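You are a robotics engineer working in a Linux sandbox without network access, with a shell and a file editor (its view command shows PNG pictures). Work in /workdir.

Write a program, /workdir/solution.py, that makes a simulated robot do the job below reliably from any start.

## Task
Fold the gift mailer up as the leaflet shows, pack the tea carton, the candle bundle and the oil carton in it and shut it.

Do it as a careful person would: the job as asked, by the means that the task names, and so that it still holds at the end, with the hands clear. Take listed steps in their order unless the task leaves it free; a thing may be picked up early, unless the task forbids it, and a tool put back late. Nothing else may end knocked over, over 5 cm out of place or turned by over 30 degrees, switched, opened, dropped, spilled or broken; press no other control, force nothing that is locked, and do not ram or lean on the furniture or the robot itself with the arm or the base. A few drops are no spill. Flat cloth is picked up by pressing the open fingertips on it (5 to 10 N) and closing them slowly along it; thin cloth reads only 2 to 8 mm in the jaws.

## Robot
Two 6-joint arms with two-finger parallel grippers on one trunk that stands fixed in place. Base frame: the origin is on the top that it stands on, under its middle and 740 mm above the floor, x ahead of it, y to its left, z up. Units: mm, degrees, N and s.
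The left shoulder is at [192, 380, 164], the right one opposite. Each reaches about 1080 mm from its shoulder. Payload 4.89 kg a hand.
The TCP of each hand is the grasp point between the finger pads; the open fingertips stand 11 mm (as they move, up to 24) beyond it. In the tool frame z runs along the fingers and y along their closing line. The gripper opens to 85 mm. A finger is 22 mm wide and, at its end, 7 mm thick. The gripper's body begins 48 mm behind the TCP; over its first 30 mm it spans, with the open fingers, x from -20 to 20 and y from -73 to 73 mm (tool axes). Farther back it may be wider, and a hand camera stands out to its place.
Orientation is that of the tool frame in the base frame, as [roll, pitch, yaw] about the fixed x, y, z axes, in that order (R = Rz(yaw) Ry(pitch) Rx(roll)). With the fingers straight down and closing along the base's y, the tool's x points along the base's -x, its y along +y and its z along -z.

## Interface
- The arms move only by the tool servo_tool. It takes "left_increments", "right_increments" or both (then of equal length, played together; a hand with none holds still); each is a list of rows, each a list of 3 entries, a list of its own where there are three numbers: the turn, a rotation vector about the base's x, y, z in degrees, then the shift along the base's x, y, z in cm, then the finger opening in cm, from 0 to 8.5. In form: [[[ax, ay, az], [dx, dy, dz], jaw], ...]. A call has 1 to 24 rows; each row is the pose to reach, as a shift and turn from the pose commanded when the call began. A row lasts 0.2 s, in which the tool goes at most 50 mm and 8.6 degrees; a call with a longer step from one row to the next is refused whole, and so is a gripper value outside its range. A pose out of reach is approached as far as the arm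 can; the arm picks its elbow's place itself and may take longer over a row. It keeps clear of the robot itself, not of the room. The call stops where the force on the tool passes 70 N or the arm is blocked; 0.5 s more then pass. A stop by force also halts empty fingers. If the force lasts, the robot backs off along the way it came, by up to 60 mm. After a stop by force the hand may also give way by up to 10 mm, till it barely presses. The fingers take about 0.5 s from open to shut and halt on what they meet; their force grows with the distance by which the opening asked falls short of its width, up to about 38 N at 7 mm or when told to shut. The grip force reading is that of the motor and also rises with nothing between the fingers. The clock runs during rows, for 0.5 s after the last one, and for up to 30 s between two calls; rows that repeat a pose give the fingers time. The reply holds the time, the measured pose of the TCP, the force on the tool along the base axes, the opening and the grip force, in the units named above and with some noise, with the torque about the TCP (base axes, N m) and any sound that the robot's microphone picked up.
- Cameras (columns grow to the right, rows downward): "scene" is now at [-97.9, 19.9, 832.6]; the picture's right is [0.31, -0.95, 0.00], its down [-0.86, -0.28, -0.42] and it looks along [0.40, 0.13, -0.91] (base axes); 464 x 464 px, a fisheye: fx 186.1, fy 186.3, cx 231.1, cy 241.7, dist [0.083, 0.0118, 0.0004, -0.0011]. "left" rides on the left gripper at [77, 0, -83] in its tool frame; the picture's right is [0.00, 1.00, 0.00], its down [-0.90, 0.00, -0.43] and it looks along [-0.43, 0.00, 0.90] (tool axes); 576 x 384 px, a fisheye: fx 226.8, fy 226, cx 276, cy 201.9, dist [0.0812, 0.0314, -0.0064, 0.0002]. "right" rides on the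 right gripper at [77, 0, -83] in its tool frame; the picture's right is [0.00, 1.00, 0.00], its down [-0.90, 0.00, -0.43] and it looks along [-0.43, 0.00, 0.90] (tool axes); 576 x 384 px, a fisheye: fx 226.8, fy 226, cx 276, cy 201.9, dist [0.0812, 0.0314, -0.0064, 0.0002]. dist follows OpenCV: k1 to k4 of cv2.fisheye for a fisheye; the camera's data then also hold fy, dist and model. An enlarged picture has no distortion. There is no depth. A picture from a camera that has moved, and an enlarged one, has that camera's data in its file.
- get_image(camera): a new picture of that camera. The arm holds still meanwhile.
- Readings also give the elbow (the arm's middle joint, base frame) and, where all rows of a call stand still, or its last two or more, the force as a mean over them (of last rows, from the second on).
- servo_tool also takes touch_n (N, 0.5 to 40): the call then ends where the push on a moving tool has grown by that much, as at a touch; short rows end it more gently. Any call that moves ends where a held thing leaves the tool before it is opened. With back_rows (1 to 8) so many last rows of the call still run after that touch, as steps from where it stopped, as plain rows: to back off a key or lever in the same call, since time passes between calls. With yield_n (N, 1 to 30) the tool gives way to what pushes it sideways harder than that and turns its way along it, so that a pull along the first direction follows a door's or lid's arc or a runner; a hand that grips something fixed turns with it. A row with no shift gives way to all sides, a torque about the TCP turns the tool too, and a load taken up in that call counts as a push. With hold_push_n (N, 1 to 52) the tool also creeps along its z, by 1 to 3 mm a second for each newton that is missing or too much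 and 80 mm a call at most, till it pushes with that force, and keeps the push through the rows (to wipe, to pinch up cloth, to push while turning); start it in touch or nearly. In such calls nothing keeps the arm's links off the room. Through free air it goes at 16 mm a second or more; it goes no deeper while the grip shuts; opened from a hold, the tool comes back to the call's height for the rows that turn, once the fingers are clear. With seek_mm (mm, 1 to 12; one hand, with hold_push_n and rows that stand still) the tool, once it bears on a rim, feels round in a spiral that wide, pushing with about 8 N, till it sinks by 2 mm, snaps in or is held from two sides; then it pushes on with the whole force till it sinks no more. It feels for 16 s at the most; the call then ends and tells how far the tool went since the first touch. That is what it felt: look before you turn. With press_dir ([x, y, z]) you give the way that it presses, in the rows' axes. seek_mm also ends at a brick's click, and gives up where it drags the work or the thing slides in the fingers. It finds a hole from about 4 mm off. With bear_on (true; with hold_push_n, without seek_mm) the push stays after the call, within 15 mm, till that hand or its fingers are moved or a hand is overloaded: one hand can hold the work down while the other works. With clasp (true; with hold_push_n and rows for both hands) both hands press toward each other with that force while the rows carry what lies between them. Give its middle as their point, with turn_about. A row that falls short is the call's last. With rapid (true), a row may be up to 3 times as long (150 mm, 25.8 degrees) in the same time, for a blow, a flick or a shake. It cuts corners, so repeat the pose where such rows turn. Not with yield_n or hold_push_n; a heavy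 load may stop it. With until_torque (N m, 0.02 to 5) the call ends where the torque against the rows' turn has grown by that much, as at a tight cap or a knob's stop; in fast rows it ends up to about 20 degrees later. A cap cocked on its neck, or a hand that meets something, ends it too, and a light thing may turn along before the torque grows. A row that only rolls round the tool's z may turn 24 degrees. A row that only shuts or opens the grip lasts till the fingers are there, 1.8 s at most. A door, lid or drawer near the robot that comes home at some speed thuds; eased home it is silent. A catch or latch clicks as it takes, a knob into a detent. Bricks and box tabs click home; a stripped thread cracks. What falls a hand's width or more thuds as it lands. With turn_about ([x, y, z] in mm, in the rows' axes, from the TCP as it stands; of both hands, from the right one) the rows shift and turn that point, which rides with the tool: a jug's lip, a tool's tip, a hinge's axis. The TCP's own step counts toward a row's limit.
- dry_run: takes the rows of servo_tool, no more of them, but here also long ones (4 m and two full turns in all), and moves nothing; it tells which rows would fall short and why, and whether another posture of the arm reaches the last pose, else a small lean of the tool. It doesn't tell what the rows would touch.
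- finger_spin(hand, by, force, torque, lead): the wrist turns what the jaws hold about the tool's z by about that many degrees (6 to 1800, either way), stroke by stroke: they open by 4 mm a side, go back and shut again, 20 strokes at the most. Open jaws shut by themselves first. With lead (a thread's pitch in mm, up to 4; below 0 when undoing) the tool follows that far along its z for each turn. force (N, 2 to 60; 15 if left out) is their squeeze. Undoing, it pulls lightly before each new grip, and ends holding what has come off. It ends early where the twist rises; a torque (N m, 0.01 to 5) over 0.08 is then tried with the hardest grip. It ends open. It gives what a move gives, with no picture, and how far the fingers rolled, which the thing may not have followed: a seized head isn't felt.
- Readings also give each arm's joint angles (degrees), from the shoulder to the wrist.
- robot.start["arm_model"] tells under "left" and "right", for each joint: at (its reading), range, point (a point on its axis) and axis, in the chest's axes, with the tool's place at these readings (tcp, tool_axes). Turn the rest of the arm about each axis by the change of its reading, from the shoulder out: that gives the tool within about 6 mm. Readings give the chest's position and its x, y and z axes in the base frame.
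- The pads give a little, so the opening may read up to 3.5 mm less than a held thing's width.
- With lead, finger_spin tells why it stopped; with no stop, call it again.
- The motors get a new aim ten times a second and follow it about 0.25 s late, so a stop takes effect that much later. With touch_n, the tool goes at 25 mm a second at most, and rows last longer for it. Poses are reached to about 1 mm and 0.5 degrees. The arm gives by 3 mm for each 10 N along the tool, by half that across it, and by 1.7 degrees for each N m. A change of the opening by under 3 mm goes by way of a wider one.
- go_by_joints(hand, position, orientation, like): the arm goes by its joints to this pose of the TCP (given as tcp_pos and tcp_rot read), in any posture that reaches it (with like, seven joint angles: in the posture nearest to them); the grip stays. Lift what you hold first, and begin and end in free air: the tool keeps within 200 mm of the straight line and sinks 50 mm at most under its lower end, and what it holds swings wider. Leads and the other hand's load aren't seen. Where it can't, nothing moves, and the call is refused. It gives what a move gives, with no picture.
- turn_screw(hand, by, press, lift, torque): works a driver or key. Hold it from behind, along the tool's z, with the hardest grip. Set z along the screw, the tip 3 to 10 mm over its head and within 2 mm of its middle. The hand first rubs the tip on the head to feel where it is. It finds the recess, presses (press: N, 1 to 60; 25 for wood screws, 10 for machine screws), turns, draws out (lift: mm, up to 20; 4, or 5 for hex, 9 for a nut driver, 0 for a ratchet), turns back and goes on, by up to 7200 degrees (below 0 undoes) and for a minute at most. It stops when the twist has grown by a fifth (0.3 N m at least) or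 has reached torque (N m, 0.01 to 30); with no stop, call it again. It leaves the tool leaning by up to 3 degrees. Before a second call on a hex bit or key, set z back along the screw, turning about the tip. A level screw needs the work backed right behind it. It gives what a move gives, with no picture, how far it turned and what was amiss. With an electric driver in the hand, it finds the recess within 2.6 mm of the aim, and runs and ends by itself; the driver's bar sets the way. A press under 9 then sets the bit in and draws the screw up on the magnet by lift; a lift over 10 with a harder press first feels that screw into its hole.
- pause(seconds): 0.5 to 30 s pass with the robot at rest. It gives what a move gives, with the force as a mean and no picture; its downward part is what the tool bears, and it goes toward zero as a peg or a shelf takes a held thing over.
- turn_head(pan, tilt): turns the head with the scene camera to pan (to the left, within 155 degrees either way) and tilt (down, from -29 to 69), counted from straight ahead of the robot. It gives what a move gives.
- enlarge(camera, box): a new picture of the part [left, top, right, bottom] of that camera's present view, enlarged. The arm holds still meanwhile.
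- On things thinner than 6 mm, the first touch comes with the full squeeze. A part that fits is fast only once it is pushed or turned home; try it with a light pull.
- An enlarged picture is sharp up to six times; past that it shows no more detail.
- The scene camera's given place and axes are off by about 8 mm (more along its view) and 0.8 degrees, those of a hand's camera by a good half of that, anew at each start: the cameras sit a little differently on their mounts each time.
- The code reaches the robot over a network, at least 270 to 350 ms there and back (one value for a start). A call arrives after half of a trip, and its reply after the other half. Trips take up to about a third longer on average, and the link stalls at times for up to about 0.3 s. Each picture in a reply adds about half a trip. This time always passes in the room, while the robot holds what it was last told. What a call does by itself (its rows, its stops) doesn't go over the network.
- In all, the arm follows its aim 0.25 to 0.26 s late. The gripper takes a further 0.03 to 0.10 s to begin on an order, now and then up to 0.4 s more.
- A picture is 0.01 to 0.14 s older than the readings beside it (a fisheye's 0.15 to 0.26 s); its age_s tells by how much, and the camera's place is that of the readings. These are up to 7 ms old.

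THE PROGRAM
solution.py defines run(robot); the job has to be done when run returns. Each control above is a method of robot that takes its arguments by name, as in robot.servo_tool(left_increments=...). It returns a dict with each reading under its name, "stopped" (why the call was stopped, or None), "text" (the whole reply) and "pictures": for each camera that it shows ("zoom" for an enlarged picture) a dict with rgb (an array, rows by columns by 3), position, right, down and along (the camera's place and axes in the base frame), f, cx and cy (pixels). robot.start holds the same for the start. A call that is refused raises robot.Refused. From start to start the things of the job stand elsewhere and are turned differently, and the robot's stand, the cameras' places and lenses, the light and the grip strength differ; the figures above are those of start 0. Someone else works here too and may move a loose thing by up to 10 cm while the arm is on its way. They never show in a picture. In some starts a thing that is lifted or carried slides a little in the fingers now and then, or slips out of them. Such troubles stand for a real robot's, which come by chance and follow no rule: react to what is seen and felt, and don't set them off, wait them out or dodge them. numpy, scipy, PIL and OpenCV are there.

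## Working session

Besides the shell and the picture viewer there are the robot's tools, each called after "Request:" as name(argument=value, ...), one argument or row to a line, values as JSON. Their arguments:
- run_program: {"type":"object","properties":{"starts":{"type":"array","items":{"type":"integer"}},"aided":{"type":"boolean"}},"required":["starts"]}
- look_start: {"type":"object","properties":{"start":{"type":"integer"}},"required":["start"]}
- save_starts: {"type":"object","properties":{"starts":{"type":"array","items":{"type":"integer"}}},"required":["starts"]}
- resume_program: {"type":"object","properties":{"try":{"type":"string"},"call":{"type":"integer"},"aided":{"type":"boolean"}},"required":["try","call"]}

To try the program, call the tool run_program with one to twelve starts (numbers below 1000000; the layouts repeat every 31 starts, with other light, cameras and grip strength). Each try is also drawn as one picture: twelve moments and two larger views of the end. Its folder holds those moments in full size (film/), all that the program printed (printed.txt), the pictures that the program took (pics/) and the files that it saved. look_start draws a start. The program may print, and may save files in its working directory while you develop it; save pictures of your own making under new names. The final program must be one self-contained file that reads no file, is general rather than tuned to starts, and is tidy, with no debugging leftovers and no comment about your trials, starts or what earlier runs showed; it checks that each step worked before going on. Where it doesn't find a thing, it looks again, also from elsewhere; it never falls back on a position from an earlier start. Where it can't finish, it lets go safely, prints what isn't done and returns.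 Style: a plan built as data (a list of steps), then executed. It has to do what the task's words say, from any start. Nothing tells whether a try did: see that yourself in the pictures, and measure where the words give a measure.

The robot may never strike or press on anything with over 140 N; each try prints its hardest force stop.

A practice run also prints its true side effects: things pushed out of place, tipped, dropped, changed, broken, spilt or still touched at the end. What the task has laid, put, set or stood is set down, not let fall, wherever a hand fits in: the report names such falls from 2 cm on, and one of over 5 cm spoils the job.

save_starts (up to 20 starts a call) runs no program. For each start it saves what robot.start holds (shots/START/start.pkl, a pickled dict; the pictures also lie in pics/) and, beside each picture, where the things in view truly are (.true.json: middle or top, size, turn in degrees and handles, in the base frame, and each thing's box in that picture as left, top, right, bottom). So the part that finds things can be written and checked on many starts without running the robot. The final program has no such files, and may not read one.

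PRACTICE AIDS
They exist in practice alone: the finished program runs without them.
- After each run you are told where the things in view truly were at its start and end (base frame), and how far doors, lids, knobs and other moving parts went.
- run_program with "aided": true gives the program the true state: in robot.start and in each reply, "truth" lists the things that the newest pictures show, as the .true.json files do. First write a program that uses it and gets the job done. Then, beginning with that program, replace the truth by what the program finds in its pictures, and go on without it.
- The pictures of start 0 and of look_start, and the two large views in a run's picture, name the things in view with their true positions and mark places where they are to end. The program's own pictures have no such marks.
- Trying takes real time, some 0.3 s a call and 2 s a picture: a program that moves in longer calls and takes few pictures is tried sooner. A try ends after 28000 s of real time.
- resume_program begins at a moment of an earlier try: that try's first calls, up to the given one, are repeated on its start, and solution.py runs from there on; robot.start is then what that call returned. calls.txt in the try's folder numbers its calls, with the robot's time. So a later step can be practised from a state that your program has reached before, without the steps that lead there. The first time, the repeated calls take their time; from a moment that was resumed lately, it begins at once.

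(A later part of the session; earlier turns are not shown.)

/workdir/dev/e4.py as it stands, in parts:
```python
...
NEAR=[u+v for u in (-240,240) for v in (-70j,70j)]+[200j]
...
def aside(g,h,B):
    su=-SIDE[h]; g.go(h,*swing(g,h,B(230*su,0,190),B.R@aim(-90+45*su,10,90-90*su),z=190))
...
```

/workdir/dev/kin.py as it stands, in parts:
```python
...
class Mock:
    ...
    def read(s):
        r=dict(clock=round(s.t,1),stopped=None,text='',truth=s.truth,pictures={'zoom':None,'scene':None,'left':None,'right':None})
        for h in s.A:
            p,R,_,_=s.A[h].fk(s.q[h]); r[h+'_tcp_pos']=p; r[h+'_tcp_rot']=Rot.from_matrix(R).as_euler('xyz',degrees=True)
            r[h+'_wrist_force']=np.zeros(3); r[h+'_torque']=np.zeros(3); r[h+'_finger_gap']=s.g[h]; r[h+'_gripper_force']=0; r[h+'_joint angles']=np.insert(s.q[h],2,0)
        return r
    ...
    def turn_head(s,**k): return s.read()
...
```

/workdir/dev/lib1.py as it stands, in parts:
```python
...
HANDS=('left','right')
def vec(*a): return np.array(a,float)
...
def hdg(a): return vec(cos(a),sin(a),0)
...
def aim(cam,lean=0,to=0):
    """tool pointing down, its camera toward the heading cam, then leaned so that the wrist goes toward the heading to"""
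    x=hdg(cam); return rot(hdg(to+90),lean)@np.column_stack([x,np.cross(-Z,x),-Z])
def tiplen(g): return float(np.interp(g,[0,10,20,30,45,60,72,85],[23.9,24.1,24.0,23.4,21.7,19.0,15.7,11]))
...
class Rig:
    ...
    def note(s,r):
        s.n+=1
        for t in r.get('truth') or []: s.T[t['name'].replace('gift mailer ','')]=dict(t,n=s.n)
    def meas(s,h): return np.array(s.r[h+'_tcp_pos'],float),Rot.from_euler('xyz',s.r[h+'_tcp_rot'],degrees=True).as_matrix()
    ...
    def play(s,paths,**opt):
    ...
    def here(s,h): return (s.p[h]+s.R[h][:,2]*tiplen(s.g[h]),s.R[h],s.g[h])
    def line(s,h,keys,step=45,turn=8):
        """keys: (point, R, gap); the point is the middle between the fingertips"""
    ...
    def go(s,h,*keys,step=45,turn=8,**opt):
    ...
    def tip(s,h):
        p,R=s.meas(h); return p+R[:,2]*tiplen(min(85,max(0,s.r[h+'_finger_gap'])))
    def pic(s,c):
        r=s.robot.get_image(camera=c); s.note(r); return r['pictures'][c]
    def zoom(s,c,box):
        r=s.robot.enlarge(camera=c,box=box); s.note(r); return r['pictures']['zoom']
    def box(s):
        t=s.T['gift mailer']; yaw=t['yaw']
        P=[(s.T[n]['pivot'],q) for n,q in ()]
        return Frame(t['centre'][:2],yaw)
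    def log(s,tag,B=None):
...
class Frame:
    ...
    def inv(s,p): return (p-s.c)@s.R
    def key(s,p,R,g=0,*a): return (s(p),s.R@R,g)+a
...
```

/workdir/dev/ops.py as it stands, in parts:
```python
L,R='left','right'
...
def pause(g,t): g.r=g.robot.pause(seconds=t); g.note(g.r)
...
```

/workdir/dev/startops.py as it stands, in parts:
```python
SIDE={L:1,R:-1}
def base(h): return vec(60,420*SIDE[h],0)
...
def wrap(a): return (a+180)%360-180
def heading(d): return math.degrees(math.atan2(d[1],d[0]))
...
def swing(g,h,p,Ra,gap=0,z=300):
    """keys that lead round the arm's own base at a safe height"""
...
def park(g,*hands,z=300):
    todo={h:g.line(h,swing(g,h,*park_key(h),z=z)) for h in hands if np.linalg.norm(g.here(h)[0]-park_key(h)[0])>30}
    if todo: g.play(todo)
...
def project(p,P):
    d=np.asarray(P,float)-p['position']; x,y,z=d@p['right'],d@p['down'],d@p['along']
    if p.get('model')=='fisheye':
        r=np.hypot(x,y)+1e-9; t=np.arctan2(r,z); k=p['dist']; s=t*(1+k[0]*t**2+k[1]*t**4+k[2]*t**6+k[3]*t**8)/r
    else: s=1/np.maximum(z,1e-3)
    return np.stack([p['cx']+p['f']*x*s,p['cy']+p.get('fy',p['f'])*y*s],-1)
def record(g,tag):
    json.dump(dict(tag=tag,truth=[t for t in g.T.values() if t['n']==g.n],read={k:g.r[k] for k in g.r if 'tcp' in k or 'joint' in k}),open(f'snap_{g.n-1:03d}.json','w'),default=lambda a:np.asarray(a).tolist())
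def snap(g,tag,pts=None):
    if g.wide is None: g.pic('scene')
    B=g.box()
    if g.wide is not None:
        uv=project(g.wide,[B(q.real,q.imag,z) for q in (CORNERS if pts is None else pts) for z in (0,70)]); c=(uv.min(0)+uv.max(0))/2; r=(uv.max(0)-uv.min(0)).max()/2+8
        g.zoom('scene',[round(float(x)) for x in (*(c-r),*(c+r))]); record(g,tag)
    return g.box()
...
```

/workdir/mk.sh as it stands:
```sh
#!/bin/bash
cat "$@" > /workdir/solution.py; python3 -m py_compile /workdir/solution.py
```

```bash
cd /workdir; cat > dev/pack.py <<'E'
GOODS={'tea carton':((104,52,19),(-20,29.5),90,-90,19,9),'candle bundle':((110,40,21),(-20,-29),90,90,13,8),'oil carton':((78,27,24),(62,2),0,180,19,10)}
def comfort(h,p,cam): return 180-abs(wrap(cam-heading(p-base(h))-180-15*SIDE[h]))
def pack(g,h,B,name,I):
    (ln,w,ht),c,_,to,tilt,under=GOODS[name]
    cams=(to+90,to-90); camp=max(cams,key=lambda a:comfort(h,B(*c,0),a+B.yaw)) if name!='oil carton' else -90
    cam=max((I.yaw,I.yaw+180),key=lambda a:comfort(h,I.c,a))
    V=aim(cam); p=I.c+Z*(8+under)
    g.go(h,*swing(g,h,p+Z*110,V,w+24,160),(p+Z*30,V,w+24),(p,V,w+24,15),(p,V,w+6),(p,V,w-10),(p,V,w-10),(p,V,w-10)); g.log('gripped')
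    Rp=aim(camp,tilt,to); y=Rp[:,1]*np.sign(Rp[:,1]@hdg(to)); z=Rp[:,2]
    q=vec(*c,3)+hdg(to)*w/2-y*w/2-z*under; d=tiplen(w-10)-tiplen(w); q=q+z*d
    g.keep=True
    g.go(h,(p+Z*25,V,w-10,12),*swing(g,h,B(q-z*110),B.R@Rp,w-10,120),B.key(q-z*70,Rp,w-10,25),B.key(q-z*12,Rp,w-10,15)); g.log('over',B); show(g,B)
    g.go(h,B.key(q+z*3,Rp,w-10,3),touch_n=3); g.keep=False; g.log('down',B); show(g,B)
    p,Ra,_=g.here(h); p=g.tip(h)
    g.go(h,*[(p,Ra,w+7)]*4); g.log('opened',B); show(g,B)
    g.go(h,(p-Ra[:,2]*30,Ra,w+7,10),(p-Ra[:,2]*130,Ra,w+7)); g.log('left',B); show(g,B)
def show(g,B):
    g.pic('scene')
    print('    ',' | '.join(f"{n[:3]} {np.round(B.inv(vec(*t['centre']))).tolist()} y{wrap(t['yaw']-B.yaw):.0f} t{t['tilt']}" for n,t in g.T.items() if n in GOODS and np.linalg.norm(B.inv(vec(*t['centre'])))<200))
E
cat > dev/e8.py <<'E'
def job(g):
    g.wide=g.pic('scene'); park(g,L,R); g.pic('scene'); g.pic('left'); B=g.box()
    for n in GOODS:
        t=g.T[n]; pack(g,L,B,n,Frame(t['centre'],t['yaw'])); B=snap(g,'packed',NEAR)
    aside(g,L,B); snap(g,'packed',NEAR)
E
./mk.sh dev/lib1.py dev/ops.py dev/startops.py dev/lidops.py dev/e4.py dev/pack.py dev/e8.py
```

```text
(no output)
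```

Request:
resume_program(
  try="063_start5",
  call=207,
  aided=true,
)

```text
start 5: the program ran to its end; ended at 658 s after 40 calls; force stops 0; side effects: none; picture: runs/064_start5/film.png
truly, at the start (base frame, mm): gift mailer middle [247.0, 394.0, 2.0], turned 96.0 degrees; tea carton middle [161.0, 732.0, 18.0], turned 86.0 degrees; gift mailer inside top [243.0, 394.0, 3.0], turned 96.0 degrees; candle bundle middle [320.0, 716.0, 18.0], turned 81.0 degrees; oil carton middle [240.0, 724.0, 20.0], turned 86.0 degrees; order board middle [245.0, 723.0, 4.0], turned 84.0 degrees; gift mailer left inner wall middle [269.0, 189.0, 2.0], turned to 0.0 degrees (shut 90.0, open 0.0); gift mailer left front ear middle [354.0, 282.0, 2.0], turned to -0.0 degrees (shut 90.0, open 0.0); gift mailer left wall top middle [265.0, 225.0, 2.0], turned to 0.0 degrees (shut 90.0, open 0.0); gift mailer left outer wall middle [261.0, 263.0, 2.0], turned to 0.0 degrees (shut 90.0, open 0.0); gift mailer right inner wall middle [226.0, 600.0, 2.0], turned to 0.0 degrees (shut 90.0, open 0.0)
truly, at the end (base frame, mm): gift mailer middle [320.0, -4.0, 2.0], turned -91.0 degrees; tea carton middle [348.0, 24.0, 13.0], turned -92.0 degrees; gift mailer inside top [324.0, -4.0, 3.0], turned -91.0 degrees; candle bundle middle [308.0, 691.0, 18.0], turned 84.0 degrees; oil carton middle [375.0, 142.0, 12.0], turned 32.0 degrees; gift mailer left lid wing middle [423.0, 106.0, 119.0], turned to 0.7 degrees (shut 90.0, open 0.0); gift mailer left wall top middle [322.0, 91.0, 70.0], turned to 80.2 degrees (shut 90.0, open 0.0); gift mailer left outer wall middle [322.0, 95.0, 36.0], turned to 89.6 degrees (shut 90.0, open 0.0); gift mailer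 left inner wall middle [322.0, 88.0, 37.0], turned to 99.1 degrees (shut 90.0, open 0.0); gift mailer left back ear middle [359.0, 90.0, 36.0], turned to 89.5 degrees (shut 90.0, open 0.0); gift mailer lid middle [421.0, -6.0, 119.0], turned to -29.8 degrees (shut 90.0, open 0.0); gift mailer tuck flap middle [466.0, -7.0, 196.0], turned to 12.5 degrees (shut 90.0, open 0.0); gift mailer front wall middle [256.0, -2.0, 35.0], turned to 85.9 degrees (shut 90.0, open 0.0); gift mailer back wall middle [384.0, -5.0, 36.0], turned to 85.3 degrees (shut 90.0, open 0.0); gift mailer right wall top middle [317.0, -99.0, 70.0], turned to 83.4 degrees (shut 90.0, open 0.0); gift mailer right inner wall middle [318.0, -95.0, 37.0], turned to 95.9 degrees (shut 90.0, open 0.0)
truly, parts that move: gift mailer left inner wall turns from 90 (shut) to 0 (open) degrees: 0 at the start, 0 to 108.9 on the way, 99.1 at the end; gift mailer left front ear turns from 90 (shut) to 0 (open) degrees: -0 at the start, -0 to 90 on the way, 89.5 at the end; gift mailer left wall top turns from 90 (shut) to 0 (open) degrees: 0 at the start, -0.9 to 98.6 on the way, 80.2 at the end; gift mailer left outer wall turns from 90 (shut) to 0 (open) degrees: 0 at the start, 0 to 90.4 on the way, 89.6 at the end; gift mailer right inner wall turns from 90 (shut) to 0 (open) degrees: 0 at the start, 0 to 109.6 on the way, 95.9 at the end; gift mailer right front ear turns from 90 (shut) to 0 (open) degrees: 91.5 at the start, 89.5 to 92.6 on the way, 89.5 at the end; gift mailer right back ear turns from 90 (shut) to 0 (open) degrees: 73 at the start, 73 to 92.1 on the way, 89.5 at the end; gift mailer back wall turns from 90 (shut) to 0 (open) degrees: 76.5 at the start, 76.3 to 92.2 on the way, 85.3 at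 the end
t0
[13] left t=605.6 L:-23.2,-16.9,145.8 F(1.6,0.0,-0.2) g59 R:786.3,37.2,303.7 F(-0.3,0.8,0.1) g0 | 320,-4,2 y-91 t0 BW=85 FW=86 LBE=90 LFE=90 LIW=99 LLWG=1 LOW=90 LWT=80 L=-30 RIW=96 RWT=83
     tea [-23.0, 29.0, 13.0] y0 t0
[17] gripped t=616.4 L:320.6,719.0,21.0 F(-0.1,0.2,12.0) g34 R:342.4,-789.0,303.5 F(-0.3,-0.5,0.1) g0 | 320,-4,2 y-91 t0 
STOP stopped in row 3 (left hand): the held thing left the tool; the commanded pose is now the measured one
[18] over t=617.8 L:-719.2,-11.7,28.4 F(-0.6,1.1,0.7) g33 R:784.5,36.1,303.7 F(-0.2,-0.1,-0.1) g0 | 320,-4,2 y-91 t0 
     tea [-24.0, 28.0, 13.0] y0 t0
STOP stopped in row 8 (left hand): the force on the tool changed by as much as was asked; the commanded pose now lies on the row's line, as far along as th
[20] down t=620.7 L:-702.6,-12.8,28.2 F(-0.3,-0.4,3.8) g30 R:784.4,36.1,303.7 F(-0.2,0.6,-0.4) g0 | 320,-4,2 y-91 t0 
     tea [-24.0, 28.0, 13.0] y0 t0
[22] opened t=622.8 L:-702.4,-13.0,27.4 F(0.2,-0.5,0.3) g47 R:784.4,36.1,303.7 F(-0.8,0.8,-0.2) g0 | 320,-4,2 y-91 t0 
     tea [-24.0, 28.0, 13.0] y0 t0
[24] left t=625.5 L:-703.6,-11.3,158.2 F(0.1,-0.6,-0.5) g47 R:784.4,36.1,303.7 F(-0.2,-0.2,0.7) g0 | 320,-4,2 y-91 t0 
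     tea [-24.0, 28.0, 13.0] y0 t0
[27] gripped t=630.1 L:241.2,721.5,18.2 F(1.1,-0.2,-0.1) g27 R:342.3,-789.1,303.6 F(-0.2,0.2,-0.6) g0 | 320,-4,2 y-91 t0 
STOP stopped in row 7 (left hand): the held thing left the tool; the commanded pose is now the measured one
[29] over t=637.9 L:-7.6,6.2,121.7 F(0.4,0.5,0.3) g17 R:784.7,35.9,303.8 F(0.0,-0.3,0.1) g0 | 320,-4,2 y-91 t0 BW=85 FW=86 LBE=90 LFE=90 LIW=99 LLWG=1 LOW=90 LWT=80 L=-30 RWT=83 TF=12 <<thud>>
     tea [-24.0, 28.0, 13.0] y0 t0 | oil [-147.0, 52.0, 12.0] y123 t0
[32] down t=648.7 L:58.4,2.6,13.8 F(-0.4,-0.5,0.6) g17 R:784.7,35.9,303.7 F(0.0,-1.1,0.6) g0 | 320,-4,2 y-91 t0 BW=85 FW=86 LIW=99 LOW=90 L=-30 RBE=90 RFE=90 RIW=96 RLWG=-1 ROW=90 RWT=83
     tea [-24.0, 28.0, 13.0] y0 t0 | oil [-147.0, 52.0, 12.0] y123 t0
[34] opened t=650.8 L:57.9,2.4,14.7 F(-0.5,-0.1,-0.1) g34 R:784.7,35.9,303.7 F(0.7,-0.3,-0.1) g0 | 320,-4,2 y-91 t0 BW=85 FW=86 LIW=99 LOW=90 L=-30 RBE=90 RFE=90 RIW=96 RLWG=-1 ROW=90 RWT=83
     tea [-28.0, 28.0, 13.0] y-1 t0 | oil [-147.0, 52.0, 12.0] y123 t0
[36] left t=653.3 L:14.7,3.0,134.6 F(-0.3,-0.6,-0.1) g34 R:784.6,36.0,303.7 F(-0.0,0.9,-0.6) g0 | 320,-4,2 y-91 t0 BW=85 FW=86 LWT=80 L=-30 RBE=90 RFE=90 RIW=96 RLWG=-1 ROW=90 RWT=83 TF=12
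     tea [-28.0, 28.0, 13.0] y-1 t0 | oil [-147.0, 52.0, 12.0] y123 t0
```

```bash
cd /workdir; cut -c1-220 runs/064_start5/printed.txt | head -12; cat runs/064_start5/calls.txt | sed -n '208,250p' | tr '\n' ';'
```

```text
[5] gripped t=588.9 L:160.9,734.7,22.2 F(-0.3,-0.2,-0.7) g51 R:342.2,-789.1,304.0 F(-0.2,1.0,-0.1) g0 | 319,-2,2 y-91 t0 
[7] over t=598.1 L:-18.3,21.3,31.3 F(0.3,0.3,-0.6) g51 R:786.4,37.1,303.7 F(0.3,-0.8,0.2) g0 | 319,-4,2 y-91 t0 BW=85 FW=86 LBE=90 LFE=90 LIW=99 LOW=90 LWT=80 L=-30 RBE=90 RIW=96 RWT=83
     tea [-20.0, 22.0, 31.0] y0 t19
STOP stopped in row 6 (left hand): the force on the tool changed by as much as was asked; the commanded pose now lies on the row's line, as far along as th
[9] down t=600.8 L:-20.4,25.2,20.4 F(-0.7,0.2,1.6) g51 R:786.4,37.1,303.7 F(0.3,-0.1,0.1) g0 | 320,-4,2 y-91 t0 BW=85 FW=86 LBE=90 LFE=90 LIW=99 LOW=90 LWT=80 L=-30 RBE=90 RIW=96 ROW=90
     tea [-23.0, 26.0, 20.0] y0 t19
[11] opened t=602.9 L:-20.3,24.7,20.1 F(0.2,-0.9,0.6) g59 R:786.4,37.1,303.7 F(-0.4,0.7,0.6) g0 | 320,-4,2 y-91 t0 BW=85 FW=86 LBE=90 LFE=90 LIW=99 LOW=90 LWT=80 L=-30 RBE=90 RIW=96 ROW=90
     tea [-23.0, 29.0, 13.0] y0 t0
[13] left t=605.6 L:-23.2,-16.9,145.8 F(1.6,0.0,-0.2) g59 R:786.3,37.2,303.7 F(-0.3,0.8,0.1) g0 | 320,-4,2 y-91 t0 BW=85 FW=86 LBE=90 LFE=90 LIW=99 LLWG=1 LOW=90 LWT=80 L=-30 RIW=96 RWT=83
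     tea [-23.0, 29.0, 13.0] y0 t0
[17] gripped t=616.4 L:320.6,719.0,21.0 F(-0.1,0.2,12.0) g34 R:342.4,-789.0,303.5 F(-0.3,-0.5,0.1) g0 | 320,-4,2 y-91 t0 
STOP stopped in row 3 (left hand): the held thing left the tool; the commanded pose is now the measured one
208 577.1 s get_image;209 582.7 s servo_tool;210 583.0 s get_image;211 583.5 s get_image;212 588.9 s servo_tool;213 594.6 s servo_tool;214 598.1 s servo_tool;215 598.5 s get_image;216 600.8 s servo_tool;217 601.1 s get_image;218 602.9 s servo_tool;219 603.2 s get_image;220 605.6 s servo_tool;221 606.0 s get_image;222 606.5 s enlarge;223 612.3 s servo_tool;224 616.4 s servo_tool;225 617.8 s servo_tool;226 618.1 s get_image;227 620.7 s servo_tool;228 621.0 s get_image;229 622.8 s servo_tool;230 623.1 s get_image;231 625.5 s servo_tool;232 625.8 s get_image;233 626.3 s enlarge;234 630.1 s servo_tool;235 635.8 s servo_tool;236 637.9 s servo_tool;237 638.3 s get_image;238 644.1 s servo_tool;239 648.7 s servo_tool;240 649.0 s get_image;241 650.8 s servo_tool;242 651.1 s get_image;243 653.3 s servo_tool;244 653.6 s get_image;245 654.1 s enlarge;246 657.4 s servo_tool;247 657.7 s enlarge;
```

View /workdir/runs/064_start5/film.png

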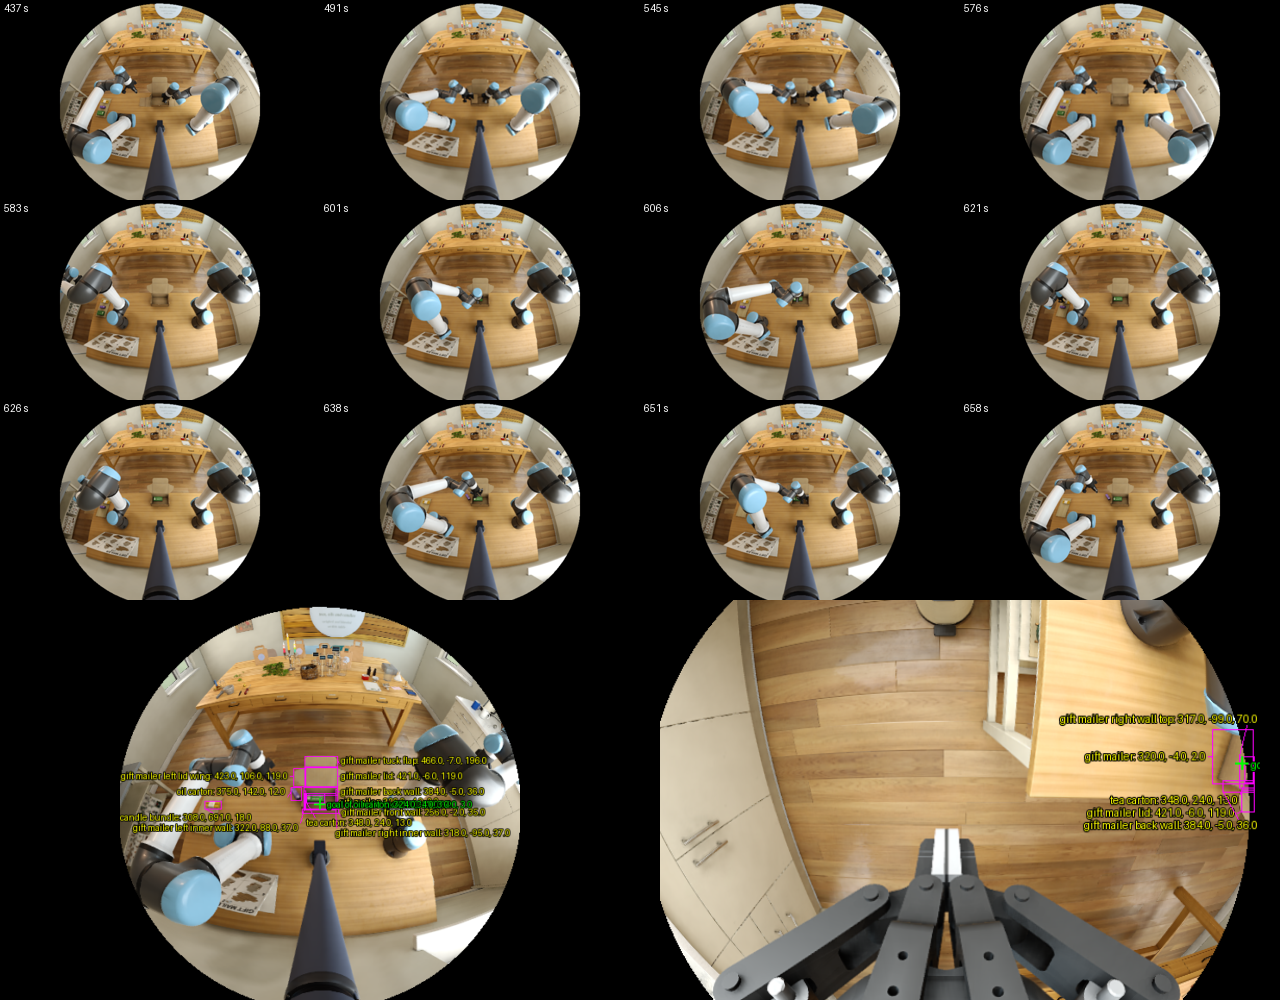

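```bash
cd /workdir; cat > dev/e8.py <<'E'
def job(g):
    g.wide=None
    def err(tag):
        print(tag,g.r['clock'],*[f"{h} {(g.meas(h)[0]-g.p[h]).round(1)} {Rot.from_matrix(g.meas(h)[1]@g.R[h].T).as_rotvec(degrees=True).round(2)}" for h in HANDS])
    g.sync=lambda h:None
    B=Frame((319,-2),-91)
    for i in range(2):
        park(g,L,R); err('park'); pause(g,1); err('pause')
        g.go(L,*swing(g,L,vec(161,732,130),aim(-94),76,160)); err('over'); pause(g,1); err('pause')
        g.go(L,(vec(161,732,60),aim(-94),76,15)); err('down'); pause(g,1); err('pause')
        aside(g,L,B); err('aside'); aside(g,R,B); err('aside'); pause(g,1); err('pause')
    print(g.r['text'])
E
./mk.sh dev/lib1.py dev/ops.py dev/startops.py dev/lidops.py dev/e4.py dev/pack.py dev/e8.py
```

```text
(no output)
```

Request:
resume_program(
  try="063_start5",
  call=207,
  aided=true,
)

```text
start 5: the program ran to its end; ended at 634 s after 18 calls; force stops 0; side effects: none; picture: runs/065_start5/film.png
truly, at the start (base frame, mm): gift mailer middle [247.0, 394.0, 2.0], turned 96.0 degrees; tea carton middle [161.0, 732.0, 18.0], turned 86.0 degrees; gift mailer inside top [243.0, 394.0, 3.0], turned 96.0 degrees; candle bundle middle [320.0, 716.0, 18.0], turned 81.0 degrees; oil carton middle [240.0, 724.0, 20.0], turned 86.0 degrees; order board middle [245.0, 723.0, 4.0], turned 84.0 degrees; gift mailer left inner wall middle [269.0, 189.0, 2.0], turned to 0.0 degrees (shut 90.0, open 0.0); gift mailer left front ear middle [354.0, 282.0, 2.0], turned to -0.0 degrees (shut 90.0, open 0.0); gift mailer left wall top middle [265.0, 225.0, 2.0], turned to 0.0 degrees (shut 90.0, open 0.0); gift mailer left outer wall middle [261.0, 263.0, 2.0], turned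 to 0.0 degrees (shut 90.0, open 0.0); gift mailer right inner wall middle [226.0, 600.0, 2.0], turned to 0.0 degrees (shut 90.0, open 0.0)
truly, at the end (base frame, mm): gift mailer middle [319.0, -2.0, 2.0], turned -91.0 degrees; tea carton middle [161.0, 732.0, 18.0], turned 86.0 degrees; gift mailer inside top [323.0, -2.0, 3.0], turned -91.0 degrees; candle bundle middle [320.0, 716.0, 18.0], turned 81.0 degrees; oil carton middle [240.0, 724.0, 20.0], turned 86.0 degrees; gift mailer left lid wing middle [420.0, 109.0, 120.0], turned to 0.9 degrees (shut 90.0, open 0.0); gift mailer right lid wing middle [419.0, -115.0, 119.0], turned to -1.2 degrees (shut 90.0, open 0.0); gift mailer left wall top middle [320.0, 93.0, 70.0], turned to 80.2 degrees (shut 90.0, open 0.0); gift mailer right wall top middle [318.0, -97.0, 70.0], turned to 83.4 degrees (shut 90.0, open 0.0); gift mailer left outer wall middle [320.0, 96.0, 36.0], turned to 89.6 degrees (shut 90.0, open 0.0); gift mailer right outer wall middle [318.0, -101.0, 36.0], turned to 89.6 degrees (shut 90.0, open 0.0); gift mailer left inner wall middle [320.0, 89.0, 37.0], turned to 99.1 degrees (shut 90.0, open 0.0); gift mailer left front ear middle [284.0, 93.0, 36.0], turned to 89.5 degrees (shut 90.0, open 0.0); gift mailer right inner wall middle [318.0, -94.0, 37.0], turned to 95.9 degrees (shut 90.0, open 0.0); gift mailer right front ear middle [282.0, -97.0, 36.0], turned to 89.5 degrees (shut 90.0, open 0.0); gift mailer right back ear middle [355.0, -98.0, 36.0], turned to 89.5 degrees (shut 90.0, open 0.0)
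truly, parts that move: gift mailer left inner wall turns from 90 (shut) to 0 (open) degrees: 0 at the start, 0 to 99.1 on the way, 99.1 at the end; gift mailer left front ear turns from 90 (shut) to 0 (open) degrees: -0 at the start, -0 to 89.5 on the way, 89.5 at the end; gift mailer left wall top turns from 90 (shut) to 0 (open) degrees: 0 at the start, 0 to 80.2 on the way, 80.2 at the end; gift mailer left outer wall turns from 90 (shut) to 0 (open) degrees: 0 at the start, 0 to 89.6 on the way, 89.6 at the end; gift mailer right inner wall turns from 90 (shut) to 0 (open) degrees: 0 at the start, 0 to 95.9 on the way, 95.9 at the end; gift mailer right lid wing turns from 90 (shut) to 0 (open) degrees: -1.2 at the start, -1.2 to -1.2 on the way, -1.2 at the end; gift mailer left lid wing turns from 90 (shut) to 0 (open) degrees: 0.9 at the start, 0.9 to 0.9 on the way, 0.9 at the end; gift mailer right wall top turns from 90 (shut) to 0 (open) degrees: 83.4 at the start, 83.4 to 83.4 on the way, 83.4 at the end
park 582.1 left [-1.4 -1.3 -3.7] [ 0.1 -0.1  0.3] right [-7.4  0.8  3.2] [ 0.1 -0.2  0.1]
pause 583.9 left [-1.2 -1.7 -3.7] [ 0.2 -0.1  0.2] right [-7.5  0.7  3.2] [ 0.1 -0.2  0.1]
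over 587.6 left [-1.3  1.4  0.1] [0.11 0.09 0.2 ] right [-7.6  0.7  3.3] [ 0.1 -0.2  0.1]
pause 589.4 left [-1.6  1.3 -0.1] [0.01 0.2  0.1 ] right [-7.6  0.6  3.2] [ 0.1 -0.2  0.1]
down 591.2 left [-1.7  0.6  0.4] [-0.09  0.21  0.1 ] right [-7.6  0.6  3.2] [ 0.1 -0.2  0.1]
pause 593.1 left [-1.6  0.5  0.6] [0.01 0.2  0.1 ] right [-7.6  0.6  3.2] [ 0.1 -0.2  0.1]
aside 598.9 left [-1.7  0.9 -0.6] [-0.17 -0.04  0.05] right [-7.5  0.7  3.2] [ 0.1 -0.2  0.1]
aside 604.0 left [-1.4  0.6 -0.4] [-0.03  0.1   0.05] right [-3.5 -1.8 -0.2] [ 0.24 -0.12 -0.35]
pause 605.9 left [-1.4  0.7 -0.4] [-0.03  0.1   0.05] right [-3.5 -1.4 -0.2] [ 0.17  0.1  -0.24]
park 610.5 left [-1.2  1.   1.5] [-0.1 -0.2 -0.2] right [-4.2 -2.2  0.4] [-0.  -0.1  0. ]
pause 612.3 left [-1.4  1.1  1.5] [-0.1 -0.1 -0.2] right [-4.  -1.7  0.5] [-0.  -0.1  0. ]
over 616.0 left [ 1.4 -1.5 -2.3] [-0.11 -0.09  0.2 ] right [-3.9 -1.8  0.5] [-0.  -0.1  0. ]
pause 617.8 left [ 1.6 -1.5 -2.1] [-0.21 -0.09  0.1 ] right [-3.9 -1.9  0.5] [-0.  -0.1  0. ]
down 619.6 left [ 0.1  1.1 -0.9] [ 0.1  -0.01  0.1 ] right [-3.9 -1.9  0.4] [-0.  -0.1  0. ]
pause 621.4 left [ 0.1  0.9 -0.8] [ 0.09 -0.11  0.1 ] right [-3.9 -1.9  0.4] [-0.  -0.1  0. ]
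aside 627.1 left [-2.6 -1.8 -0.6] [-0.1  -0.11  0.26] right [-4.  -2.   0.4] [-0.  -0.1  0. ]
aside 632.1 left [-2.2 -2.  -0.6] [-0.03 -0.04  0.26] right [-0.   0.1 -0.5] [ 0.31 -0.05 -0.04]
pause 634.0 left [-2.2 -2.  -0.6] [-0.03 -0.04  0.26] right [ 0.3  0.  -0.3] [ 0.17  0.1  -0.04]
clock: 634.0
left_tcp_pos: [320.9, 230.1, 212.9]
left_tcp_rot: [-172.9, 7.1, 134.7]
left_wrist_force: [0.5, 0.6, -1.3]
left_mean force: [0.02, 0.07, -0.15]
left_torque: [-0.02, 0.01, -0.02]
left_finger_gap: 0.1
left_gripper_force: 17.5
left_joint angles: [3.0, -30.4, 0.0, 132.2, 102.2, 80.0, -42.7]
left_elbow: [-154.1, 426.6, 529.1]
right_tcp_pos: [315.2, -236.1, 213.2]
right_tcp_rot: [172.7, 7.1, -136.5]
right_wrist_force: [0.7, 0.0, 0.5]
right_mean force: [0.17, 0.23, -0.27]
right_torque: [0.0, 0.02, -0.04]
right_finger_gap: 0.0
right_gripper_force: 17.8
right_joint angles: [1.5, -32.3, 0.0, 132.9, 101.0, 79.8, -42.4]
right_elbow: [-164.7, -421.8, 522.8]
chest position: [-0.0, 0.0, 164.1]
chest axes: [[1.0, 0.0, 0.0], [0.0, 1.0, 0.0], [0.0, 0.0, 1.0]]
head pan, tilt: [-0.1, 64.9]
```

```bash
cd /workdir; head -20 runs/065_start5/printed.txt
```

```text
park 582.1 left [-1.4 -1.3 -3.7] [ 0.1 -0.1  0.3] right [-7.4  0.8  3.2] [ 0.1 -0.2  0.1]
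pause 583.9 left [-1.2 -1.7 -3.7] [ 0.2 -0.1  0.2] right [-7.5  0.7  3.2] [ 0.1 -0.2  0.1]
over 587.6 left [-1.3  1.4  0.1] [0.11 0.09 0.2 ] right [-7.6  0.7  3.3] [ 0.1 -0.2  0.1]
pause 589.4 left [-1.6  1.3 -0.1] [0.01 0.2  0.1 ] right [-7.6  0.6  3.2] [ 0.1 -0.2  0.1]
down 591.2 left [-1.7  0.6  0.4] [-0.09  0.21  0.1 ] right [-7.6  0.6  3.2] [ 0.1 -0.2  0.1]
pause 593.1 left [-1.6  0.5  0.6] [0.01 0.2  0.1 ] right [-7.6  0.6  3.2] [ 0.1 -0.2  0.1]
aside 598.9 left [-1.7  0.9 -0.6] [-0.17 -0.04  0.05] right [-7.5  0.7  3.2] [ 0.1 -0.2  0.1]
aside 604.0 left [-1.4  0.6 -0.4] [-0.03  0.1   0.05] right [-3.5 -1.8 -0.2] [ 0.24 -0.12 -0.35]
pause 605.9 left [-1.4  0.7 -0.4] [-0.03  0.1   0.05] right [-3.5 -1.4 -0.2] [ 0.17  0.1  -0.24]
park 610.5 left [-1.2  1.   1.5] [-0.1 -0.2 -0.2] right [-4.2 -2.2  0.4] [-0.  -0.1  0. ]
pause 612.3 left [-1.4  1.1  1.5] [-0.1 -0.1 -0.2] right [-4.  -1.7  0.5] [-0.  -0.1  0. ]
over 616.0 left [ 1.4 -1.5 -2.3] [-0.11 -0.09  0.2 ] right [-3.9 -1.8  0.5] [-0.  -0.1  0. ]
pause 617.8 left [ 1.6 -1.5 -2.1] [-0.21 -0.09  0.1 ] right [-3.9 -1.9  0.5] [-0.  -0.1  0. ]
down 619.6 left [ 0.1  1.1 -0.9] [ 0.1  -0.01  0.1 ] right [-3.9 -1.9  0.4] [-0.  -0.1  0. ]
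pause 621.4 left [ 0.1  0.9 -0.8] [ 0.09 -0.11  0.1 ] right [-3.9 -1.9  0.4] [-0.  -0.1  0. ]
aside 627.1 left [-2.6 -1.8 -0.6] [-0.1  -0.11  0.26] right [-4.  -2.   0.4] [-0.  -0.1  0. ]
aside 632.1 left [-2.2 -2.  -0.6] [-0.03 -0.04  0.26] right [-0.   0.1 -0.5] [ 0.31 -0.05 -0.04]
pause 634.0 left [-2.2 -2.  -0.6] [-0.03 -0.04  0.26] right [ 0.3  0.  -0.3] [ 0.17  0.1  -0.04]
clock: 634.0
left_tcp_pos: [320.9, 230.1, 212.9]
```

```bash
cd /workdir; ls runs/060_start5/pics | grep png | tr '\n' ' '; ls runs/060_start5/*.json | xargs -n1 basename | tr '\n' ' '; python3 - <<'E'
import glob,json
from PIL import Image
fs=sorted(glob.glob('/workdir/runs/060_start5/pics/*zoom*.png'))
print(len(fs)); sel=[fs[i] for i in (3,6,7,8,9,10,11,13,15)]
S=Image.new('RGB',(464*3,464*3))
for i,f in enumerate(sel): S.paste(Image.open(f).convert('RGB'),(464*(i%3),464*(i//3)))
S.save('/tmp/s.png'); print(open(fs[3][:-4]+'.json').read()); print(open('/workdir/runs/060_start5/snap_010.json').read()[:900] if False else '')
E
```

```text
000_left.png 000_right.png 000_scene.png 005_scene.png 006_zoom.png 007_zoom.png 008_zoom.png 009_zoom.png 019_zoom.png 030_zoom.png 041_zoom.png 052_zoom.png 064_zoom.png 068_left.png 071_left.png 075_left.png 084_zoom.png 104_zoom.png 110_zoom.png 116_zoom.png 139_zoom.png 148_zoom.png 153_zoom.png 168_zoom.png 174_zoom.png 188_zoom.png 221_zoom.png 226_zoom.png 252_zoom.png 261_zoom.png 271_zoom.png 279_zoom.png 292_zoom.png snap_004.json snap_005.json snap_006.json snap_007.json snap_008.json snap_015.json snap_023.json snap_031.json snap_039.json snap_048.json snap_051.json snap_054.json snap_057.json snap_064.json snap_080.json snap_085.json snap_090.json snap_109.json snap_116.json snap_121.json snap_133.json snap_139.json snap_151.json snap_181.json snap_186.json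 snap_210.json snap_218.json snap_227.json snap_234.json snap_247.json 26
{"position": [-94.8, -0.1, 832.6], "right": [-0.0017, -1.0, 0.0], "down": [-0.9058, 0.0016, -0.4236], "along": [0.4236, -0.0007, -0.9058], "f": 605.2, "cx": 539.6, "cy": 132.6, "age_s": 0.212}
```

View /tmp/s.png

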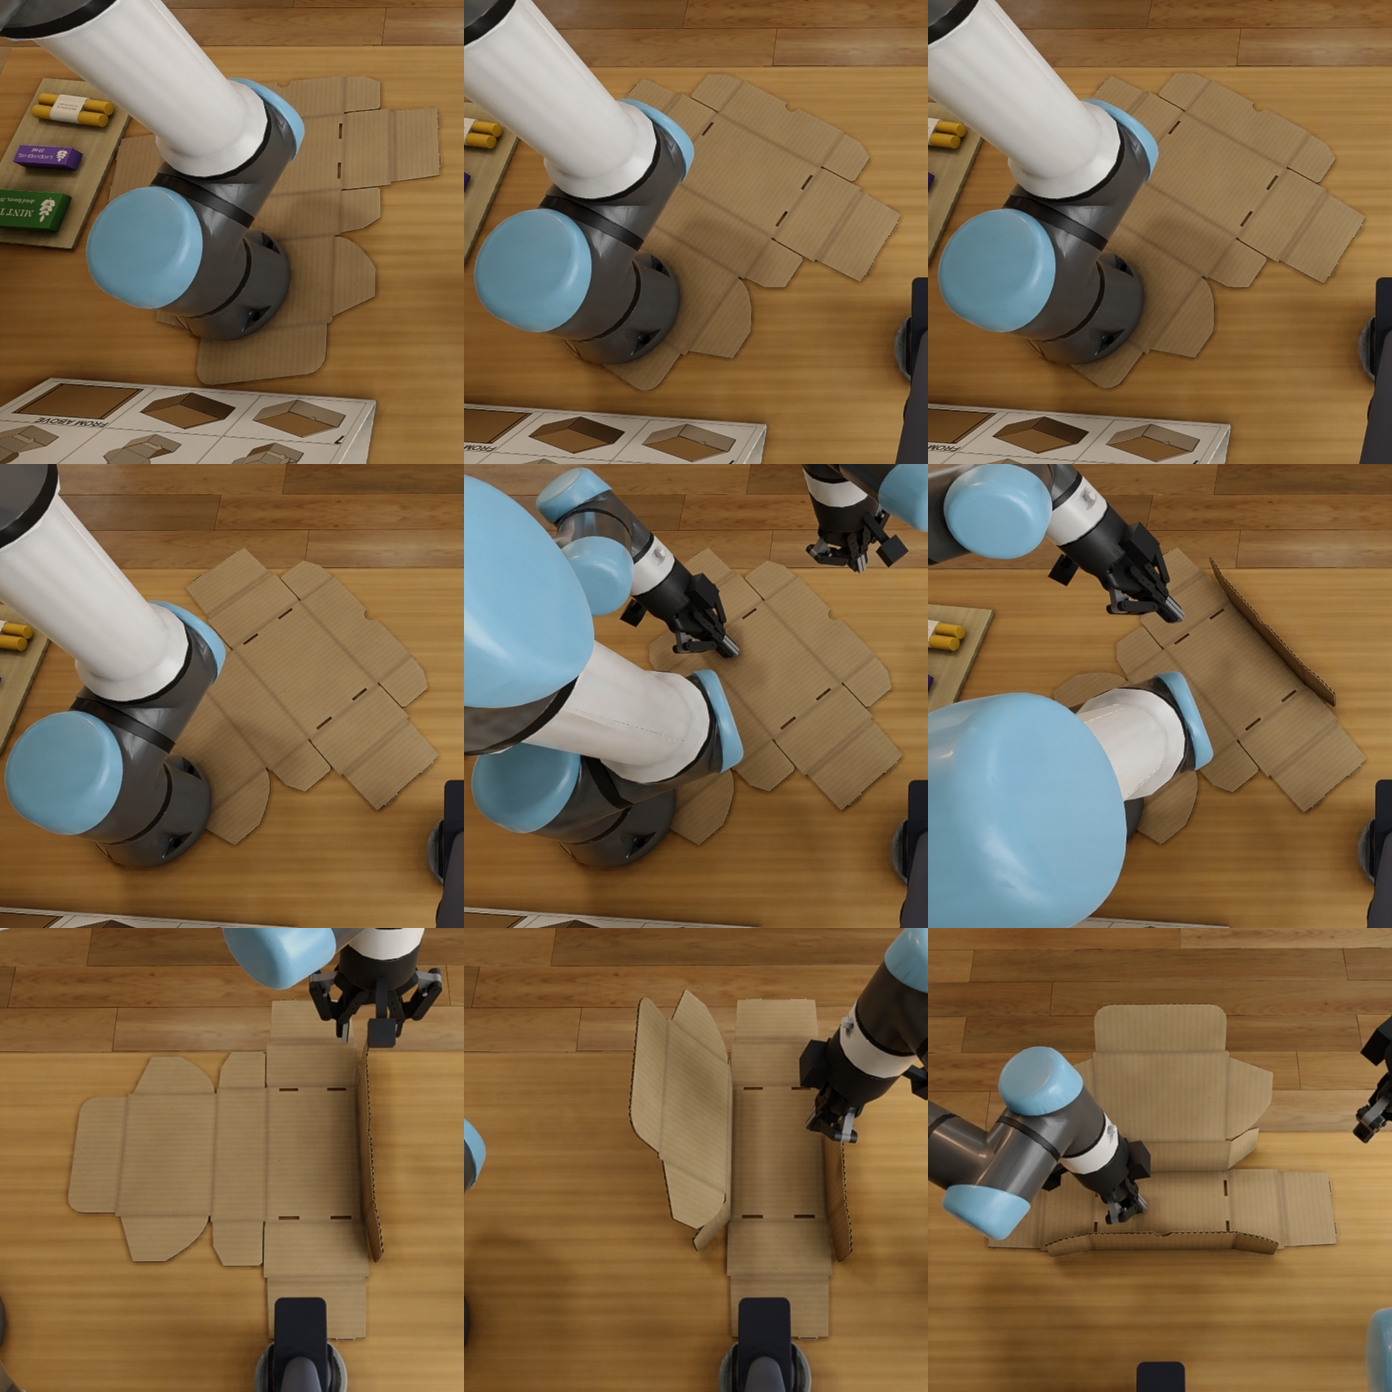

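```bash
cd /workdir; python3 - <<'E'
import glob,json
from PIL import Image
z=lambda r:sorted(glob.glob(f'/workdir/runs/{r}/pics/*zoom*.png'))
print([len(z(r)) for r in ('061_start5','062_start5','063_start5','064_start5')])
sel=[z('061_start5')[-1],z('063_start5')[-3],z('063_start5')[-1],z('064_start5')[-1],z('062_start5')[-2],z('062_start5')[-1]]
S=Image.new('RGB',(464*3,464*2+310))
for i,f in enumerate(sel): S.paste(Image.open(f).convert('RGB'),(464*(i%3),464*(i//3)))
for i,f in enumerate(('068','071','075')): S.paste(Image.open(f'/workdir/runs/060_start5/pics/{f}_left.png').convert('RGB').resize((464,310)),(464*i,928))
S.save('/tmp/s.png')
print(open('/workdir/runs/060_start5/pics/068_left.json').read())
print(open('/workdir/runs/060_start5/snap_133.json').read()[:1500])
E
```

```text
[5, 8, 4, 5]
{"position": [292.3, 225.1, 275.9], "right": [1.0, -0.001, -0.0013], "down": [-0.0004, -0.9053, 0.4248], "along": [-0.0016, -0.4248, -0.9053], "f": 226.8, "cx": 276.0, "cy": 201.9, "fy": 226.0, "dist": [0.0812, 0.0314, -0.0064, 0.0002], "model": "fisheye", "age_s": 0.256}
{"tag": "ears", "truth": [{"name": "gift mailer", "centre": [318.0, -2.0, 2.0], "size": [196.0, 123.0, 3.0], "yaw": -88.0, "tilt": 0, "foot_top_z": [0.0, 3.0], "n": 134}, {"name": "tea carton", "centre": [161.0, 732.0, 18.0], "size": [104.0, 52.0, 19.0], "yaw": 86.0, "tilt": 0, "foot_top_z": [8.0, 27.0], "n": 134}, {"name": "gift mailer inside", "top": [322.0, -2.0, 3.0], "size": [152.0, 96.0], "yaw": -88.0, "n": 134}, {"name": "candle bundle", "centre": [320.0, 716.0, 18.0], "size": [110.0, 40.0, 21.0], "yaw": 81.0, "tilt": 0, "foot_top_z": [8.0, 29.0], "n": 134}, {"name": "oil carton", "centre": [240.0, 724.0, 20.0], "size": [78.0, 27.0, 24.0], "yaw": 86.0, "tilt": 0, "foot_top_z": [8.0, 32.0], "n": 134},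 {"name": "gift mailer left inner wall", "centre": [312.0, 205.0, 2.0], "handles": [[311.0, 230.0, 2.0]], "moves": "turns", "axis": [1.0, 0.03, 0.0], "pivot": [313.0, 171.0, 2.0], "now": -0.0, "shut_open": [90.0, 0.0], "n": 134}, {"name": "gift mailer left front ear", "centre": [243.0, 118.0, 33.0], "handles": [[239.0, 140.0, 28.0]], "moves": "turns", "axis": [0.17, 0.0, -0.98], "pivot": [248.0, 91.0, 36.0], "now": -9.9, "shut_open": [90.0, 0.0], "n": 134}, {"name": "gift mailer left wall top", "centre": [313.0, 168.0, 2.0], "moves": "turns", "axis": [1.0, 0.03, 0.0], "pivot": [313.0, 164.0, 2.0], "now": -0.0, "shut_open": [90.0, 0.0], "n": 134}, {"name": "gift mailer left outer wall", "centre": [314.0, 131.0, 2.0], "moves": "turns", "axis": [1.0, 0.03, 0.0], "pivot": [315.
```

View /tmp/s.png

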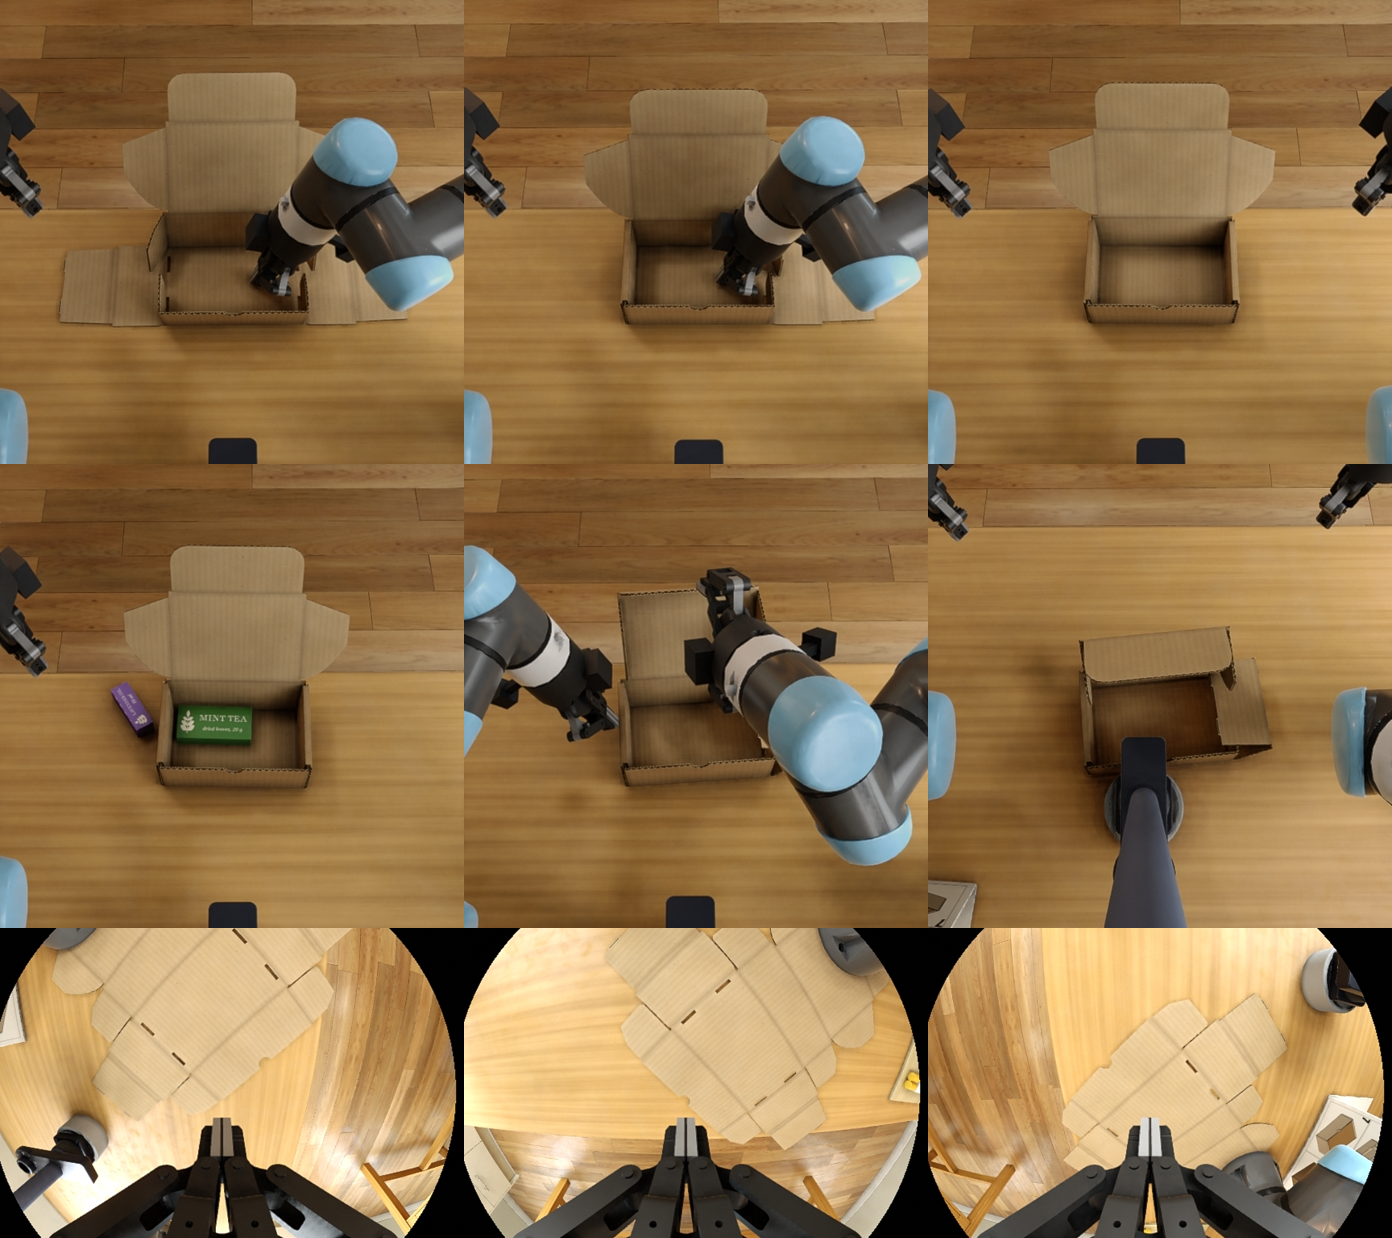

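```bash
cd /workdir; python3 - <<'E'
import glob,json,numpy as np,cv2
from PIL import Image
z=lambda r:sorted(glob.glob(f'/workdir/runs/{r}/pics/*zoom*.png'))
sel=[z('063_start5')[-1],z('059_start6')[3],z('059_start29')[3]]
S=np.zeros((464*3,464*3,3),np.uint8)
for i,f in enumerate(sel):
    a=np.array(Image.open(f).convert('RGB')); l=np.log(cv2.GaussianBlur(a.astype(np.float32),(0,0),0.8)+8)
    c1=l[...,2]-l[...,0]; c2=l[...,1]-l[...,0]
    S[:464,464*i:464*i+464]=a
    S[464:928,464*i:464*i+464]=np.clip((c1+1.3)*255/1.0,0,255)[...,None]
    S[928:,464*i:464*i+464]=np.clip((c2+0.55)*255/0.5,0,255)[...,None]
Image.fromarray(S).save('/tmp/s.png')
E
cat > dev/e8.py <<'E'
def job(g):
    park(g,L,R,z=380)
    g.note(g.robot.turn_head(pan=0,tilt=65)); g.wide=g.pic('scene'); record(g,'wide'); snap(g,'start')
    for x,y,z,lean in ((380,170,50,50),(230,120,50,45),(300,150,170,55),(380,330,60,-40)):
        K={h:(vec(x,y*SIDE[h],z),aim(0 if lean>0 else 0,abs(lean),90*SIDE[h]) if lean>0 else aim(180,40,0),0) for h in HANDS}
        g.play({h:g.line(h,swing(g,h,*K[h],z=150)) for h in HANDS}); pause(g,0.5)
        for h in HANDS:
            c=project(g.wide,g.tip(h)); g.zoom('scene',[round(float(v)) for v in (*(c-30),*(c+30))]); record(g,'finger '+h)
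    for gap in (0,70):
        g.go(L,*swing(g,L,vec(300,650,200),aim(-90),gap,200)); pause(g,0.5); g.pic(L); record(g,'hand')
    g.go(L,(vec(300,650,90),aim(-90),70)); pause(g,0.5); g.pic(L); record(g,'hand')
E
./mk.sh dev/lib1.py dev/ops.py dev/startops.py dev/lidops.py dev/e4.py dev/pack.py dev/e8.py; python3 mock.py 5
```

```text
Traceback (most recent call last):
  File "/workdir/mock.py", line 26, in <module>
    solution.run(m); print({h:np.round(m.q[h]).tolist() for h in m.q})
    ~~~~~~~~~~~~^^^
  File "/workdir/solution.py", line 537, in run
    try: job(g)
         ~~~^^^
  File "/workdir/solution.py", line 566, in job
    c=project(g.wide,g.tip(h)); g.zoom('scene',[round(float(v)) for v in (*(c-30),*(c+30))]); record(g,'finger '+h)
  File "/workdir/solution.py", line 372, in project
    d=np.asarray(P,float)-p['position']; x,y,z=d@p['right'],d@p['down'],d@p['along']
                          ~^^^^^^^^^^^^
TypeError: 'NoneType' object is not subscriptable
```

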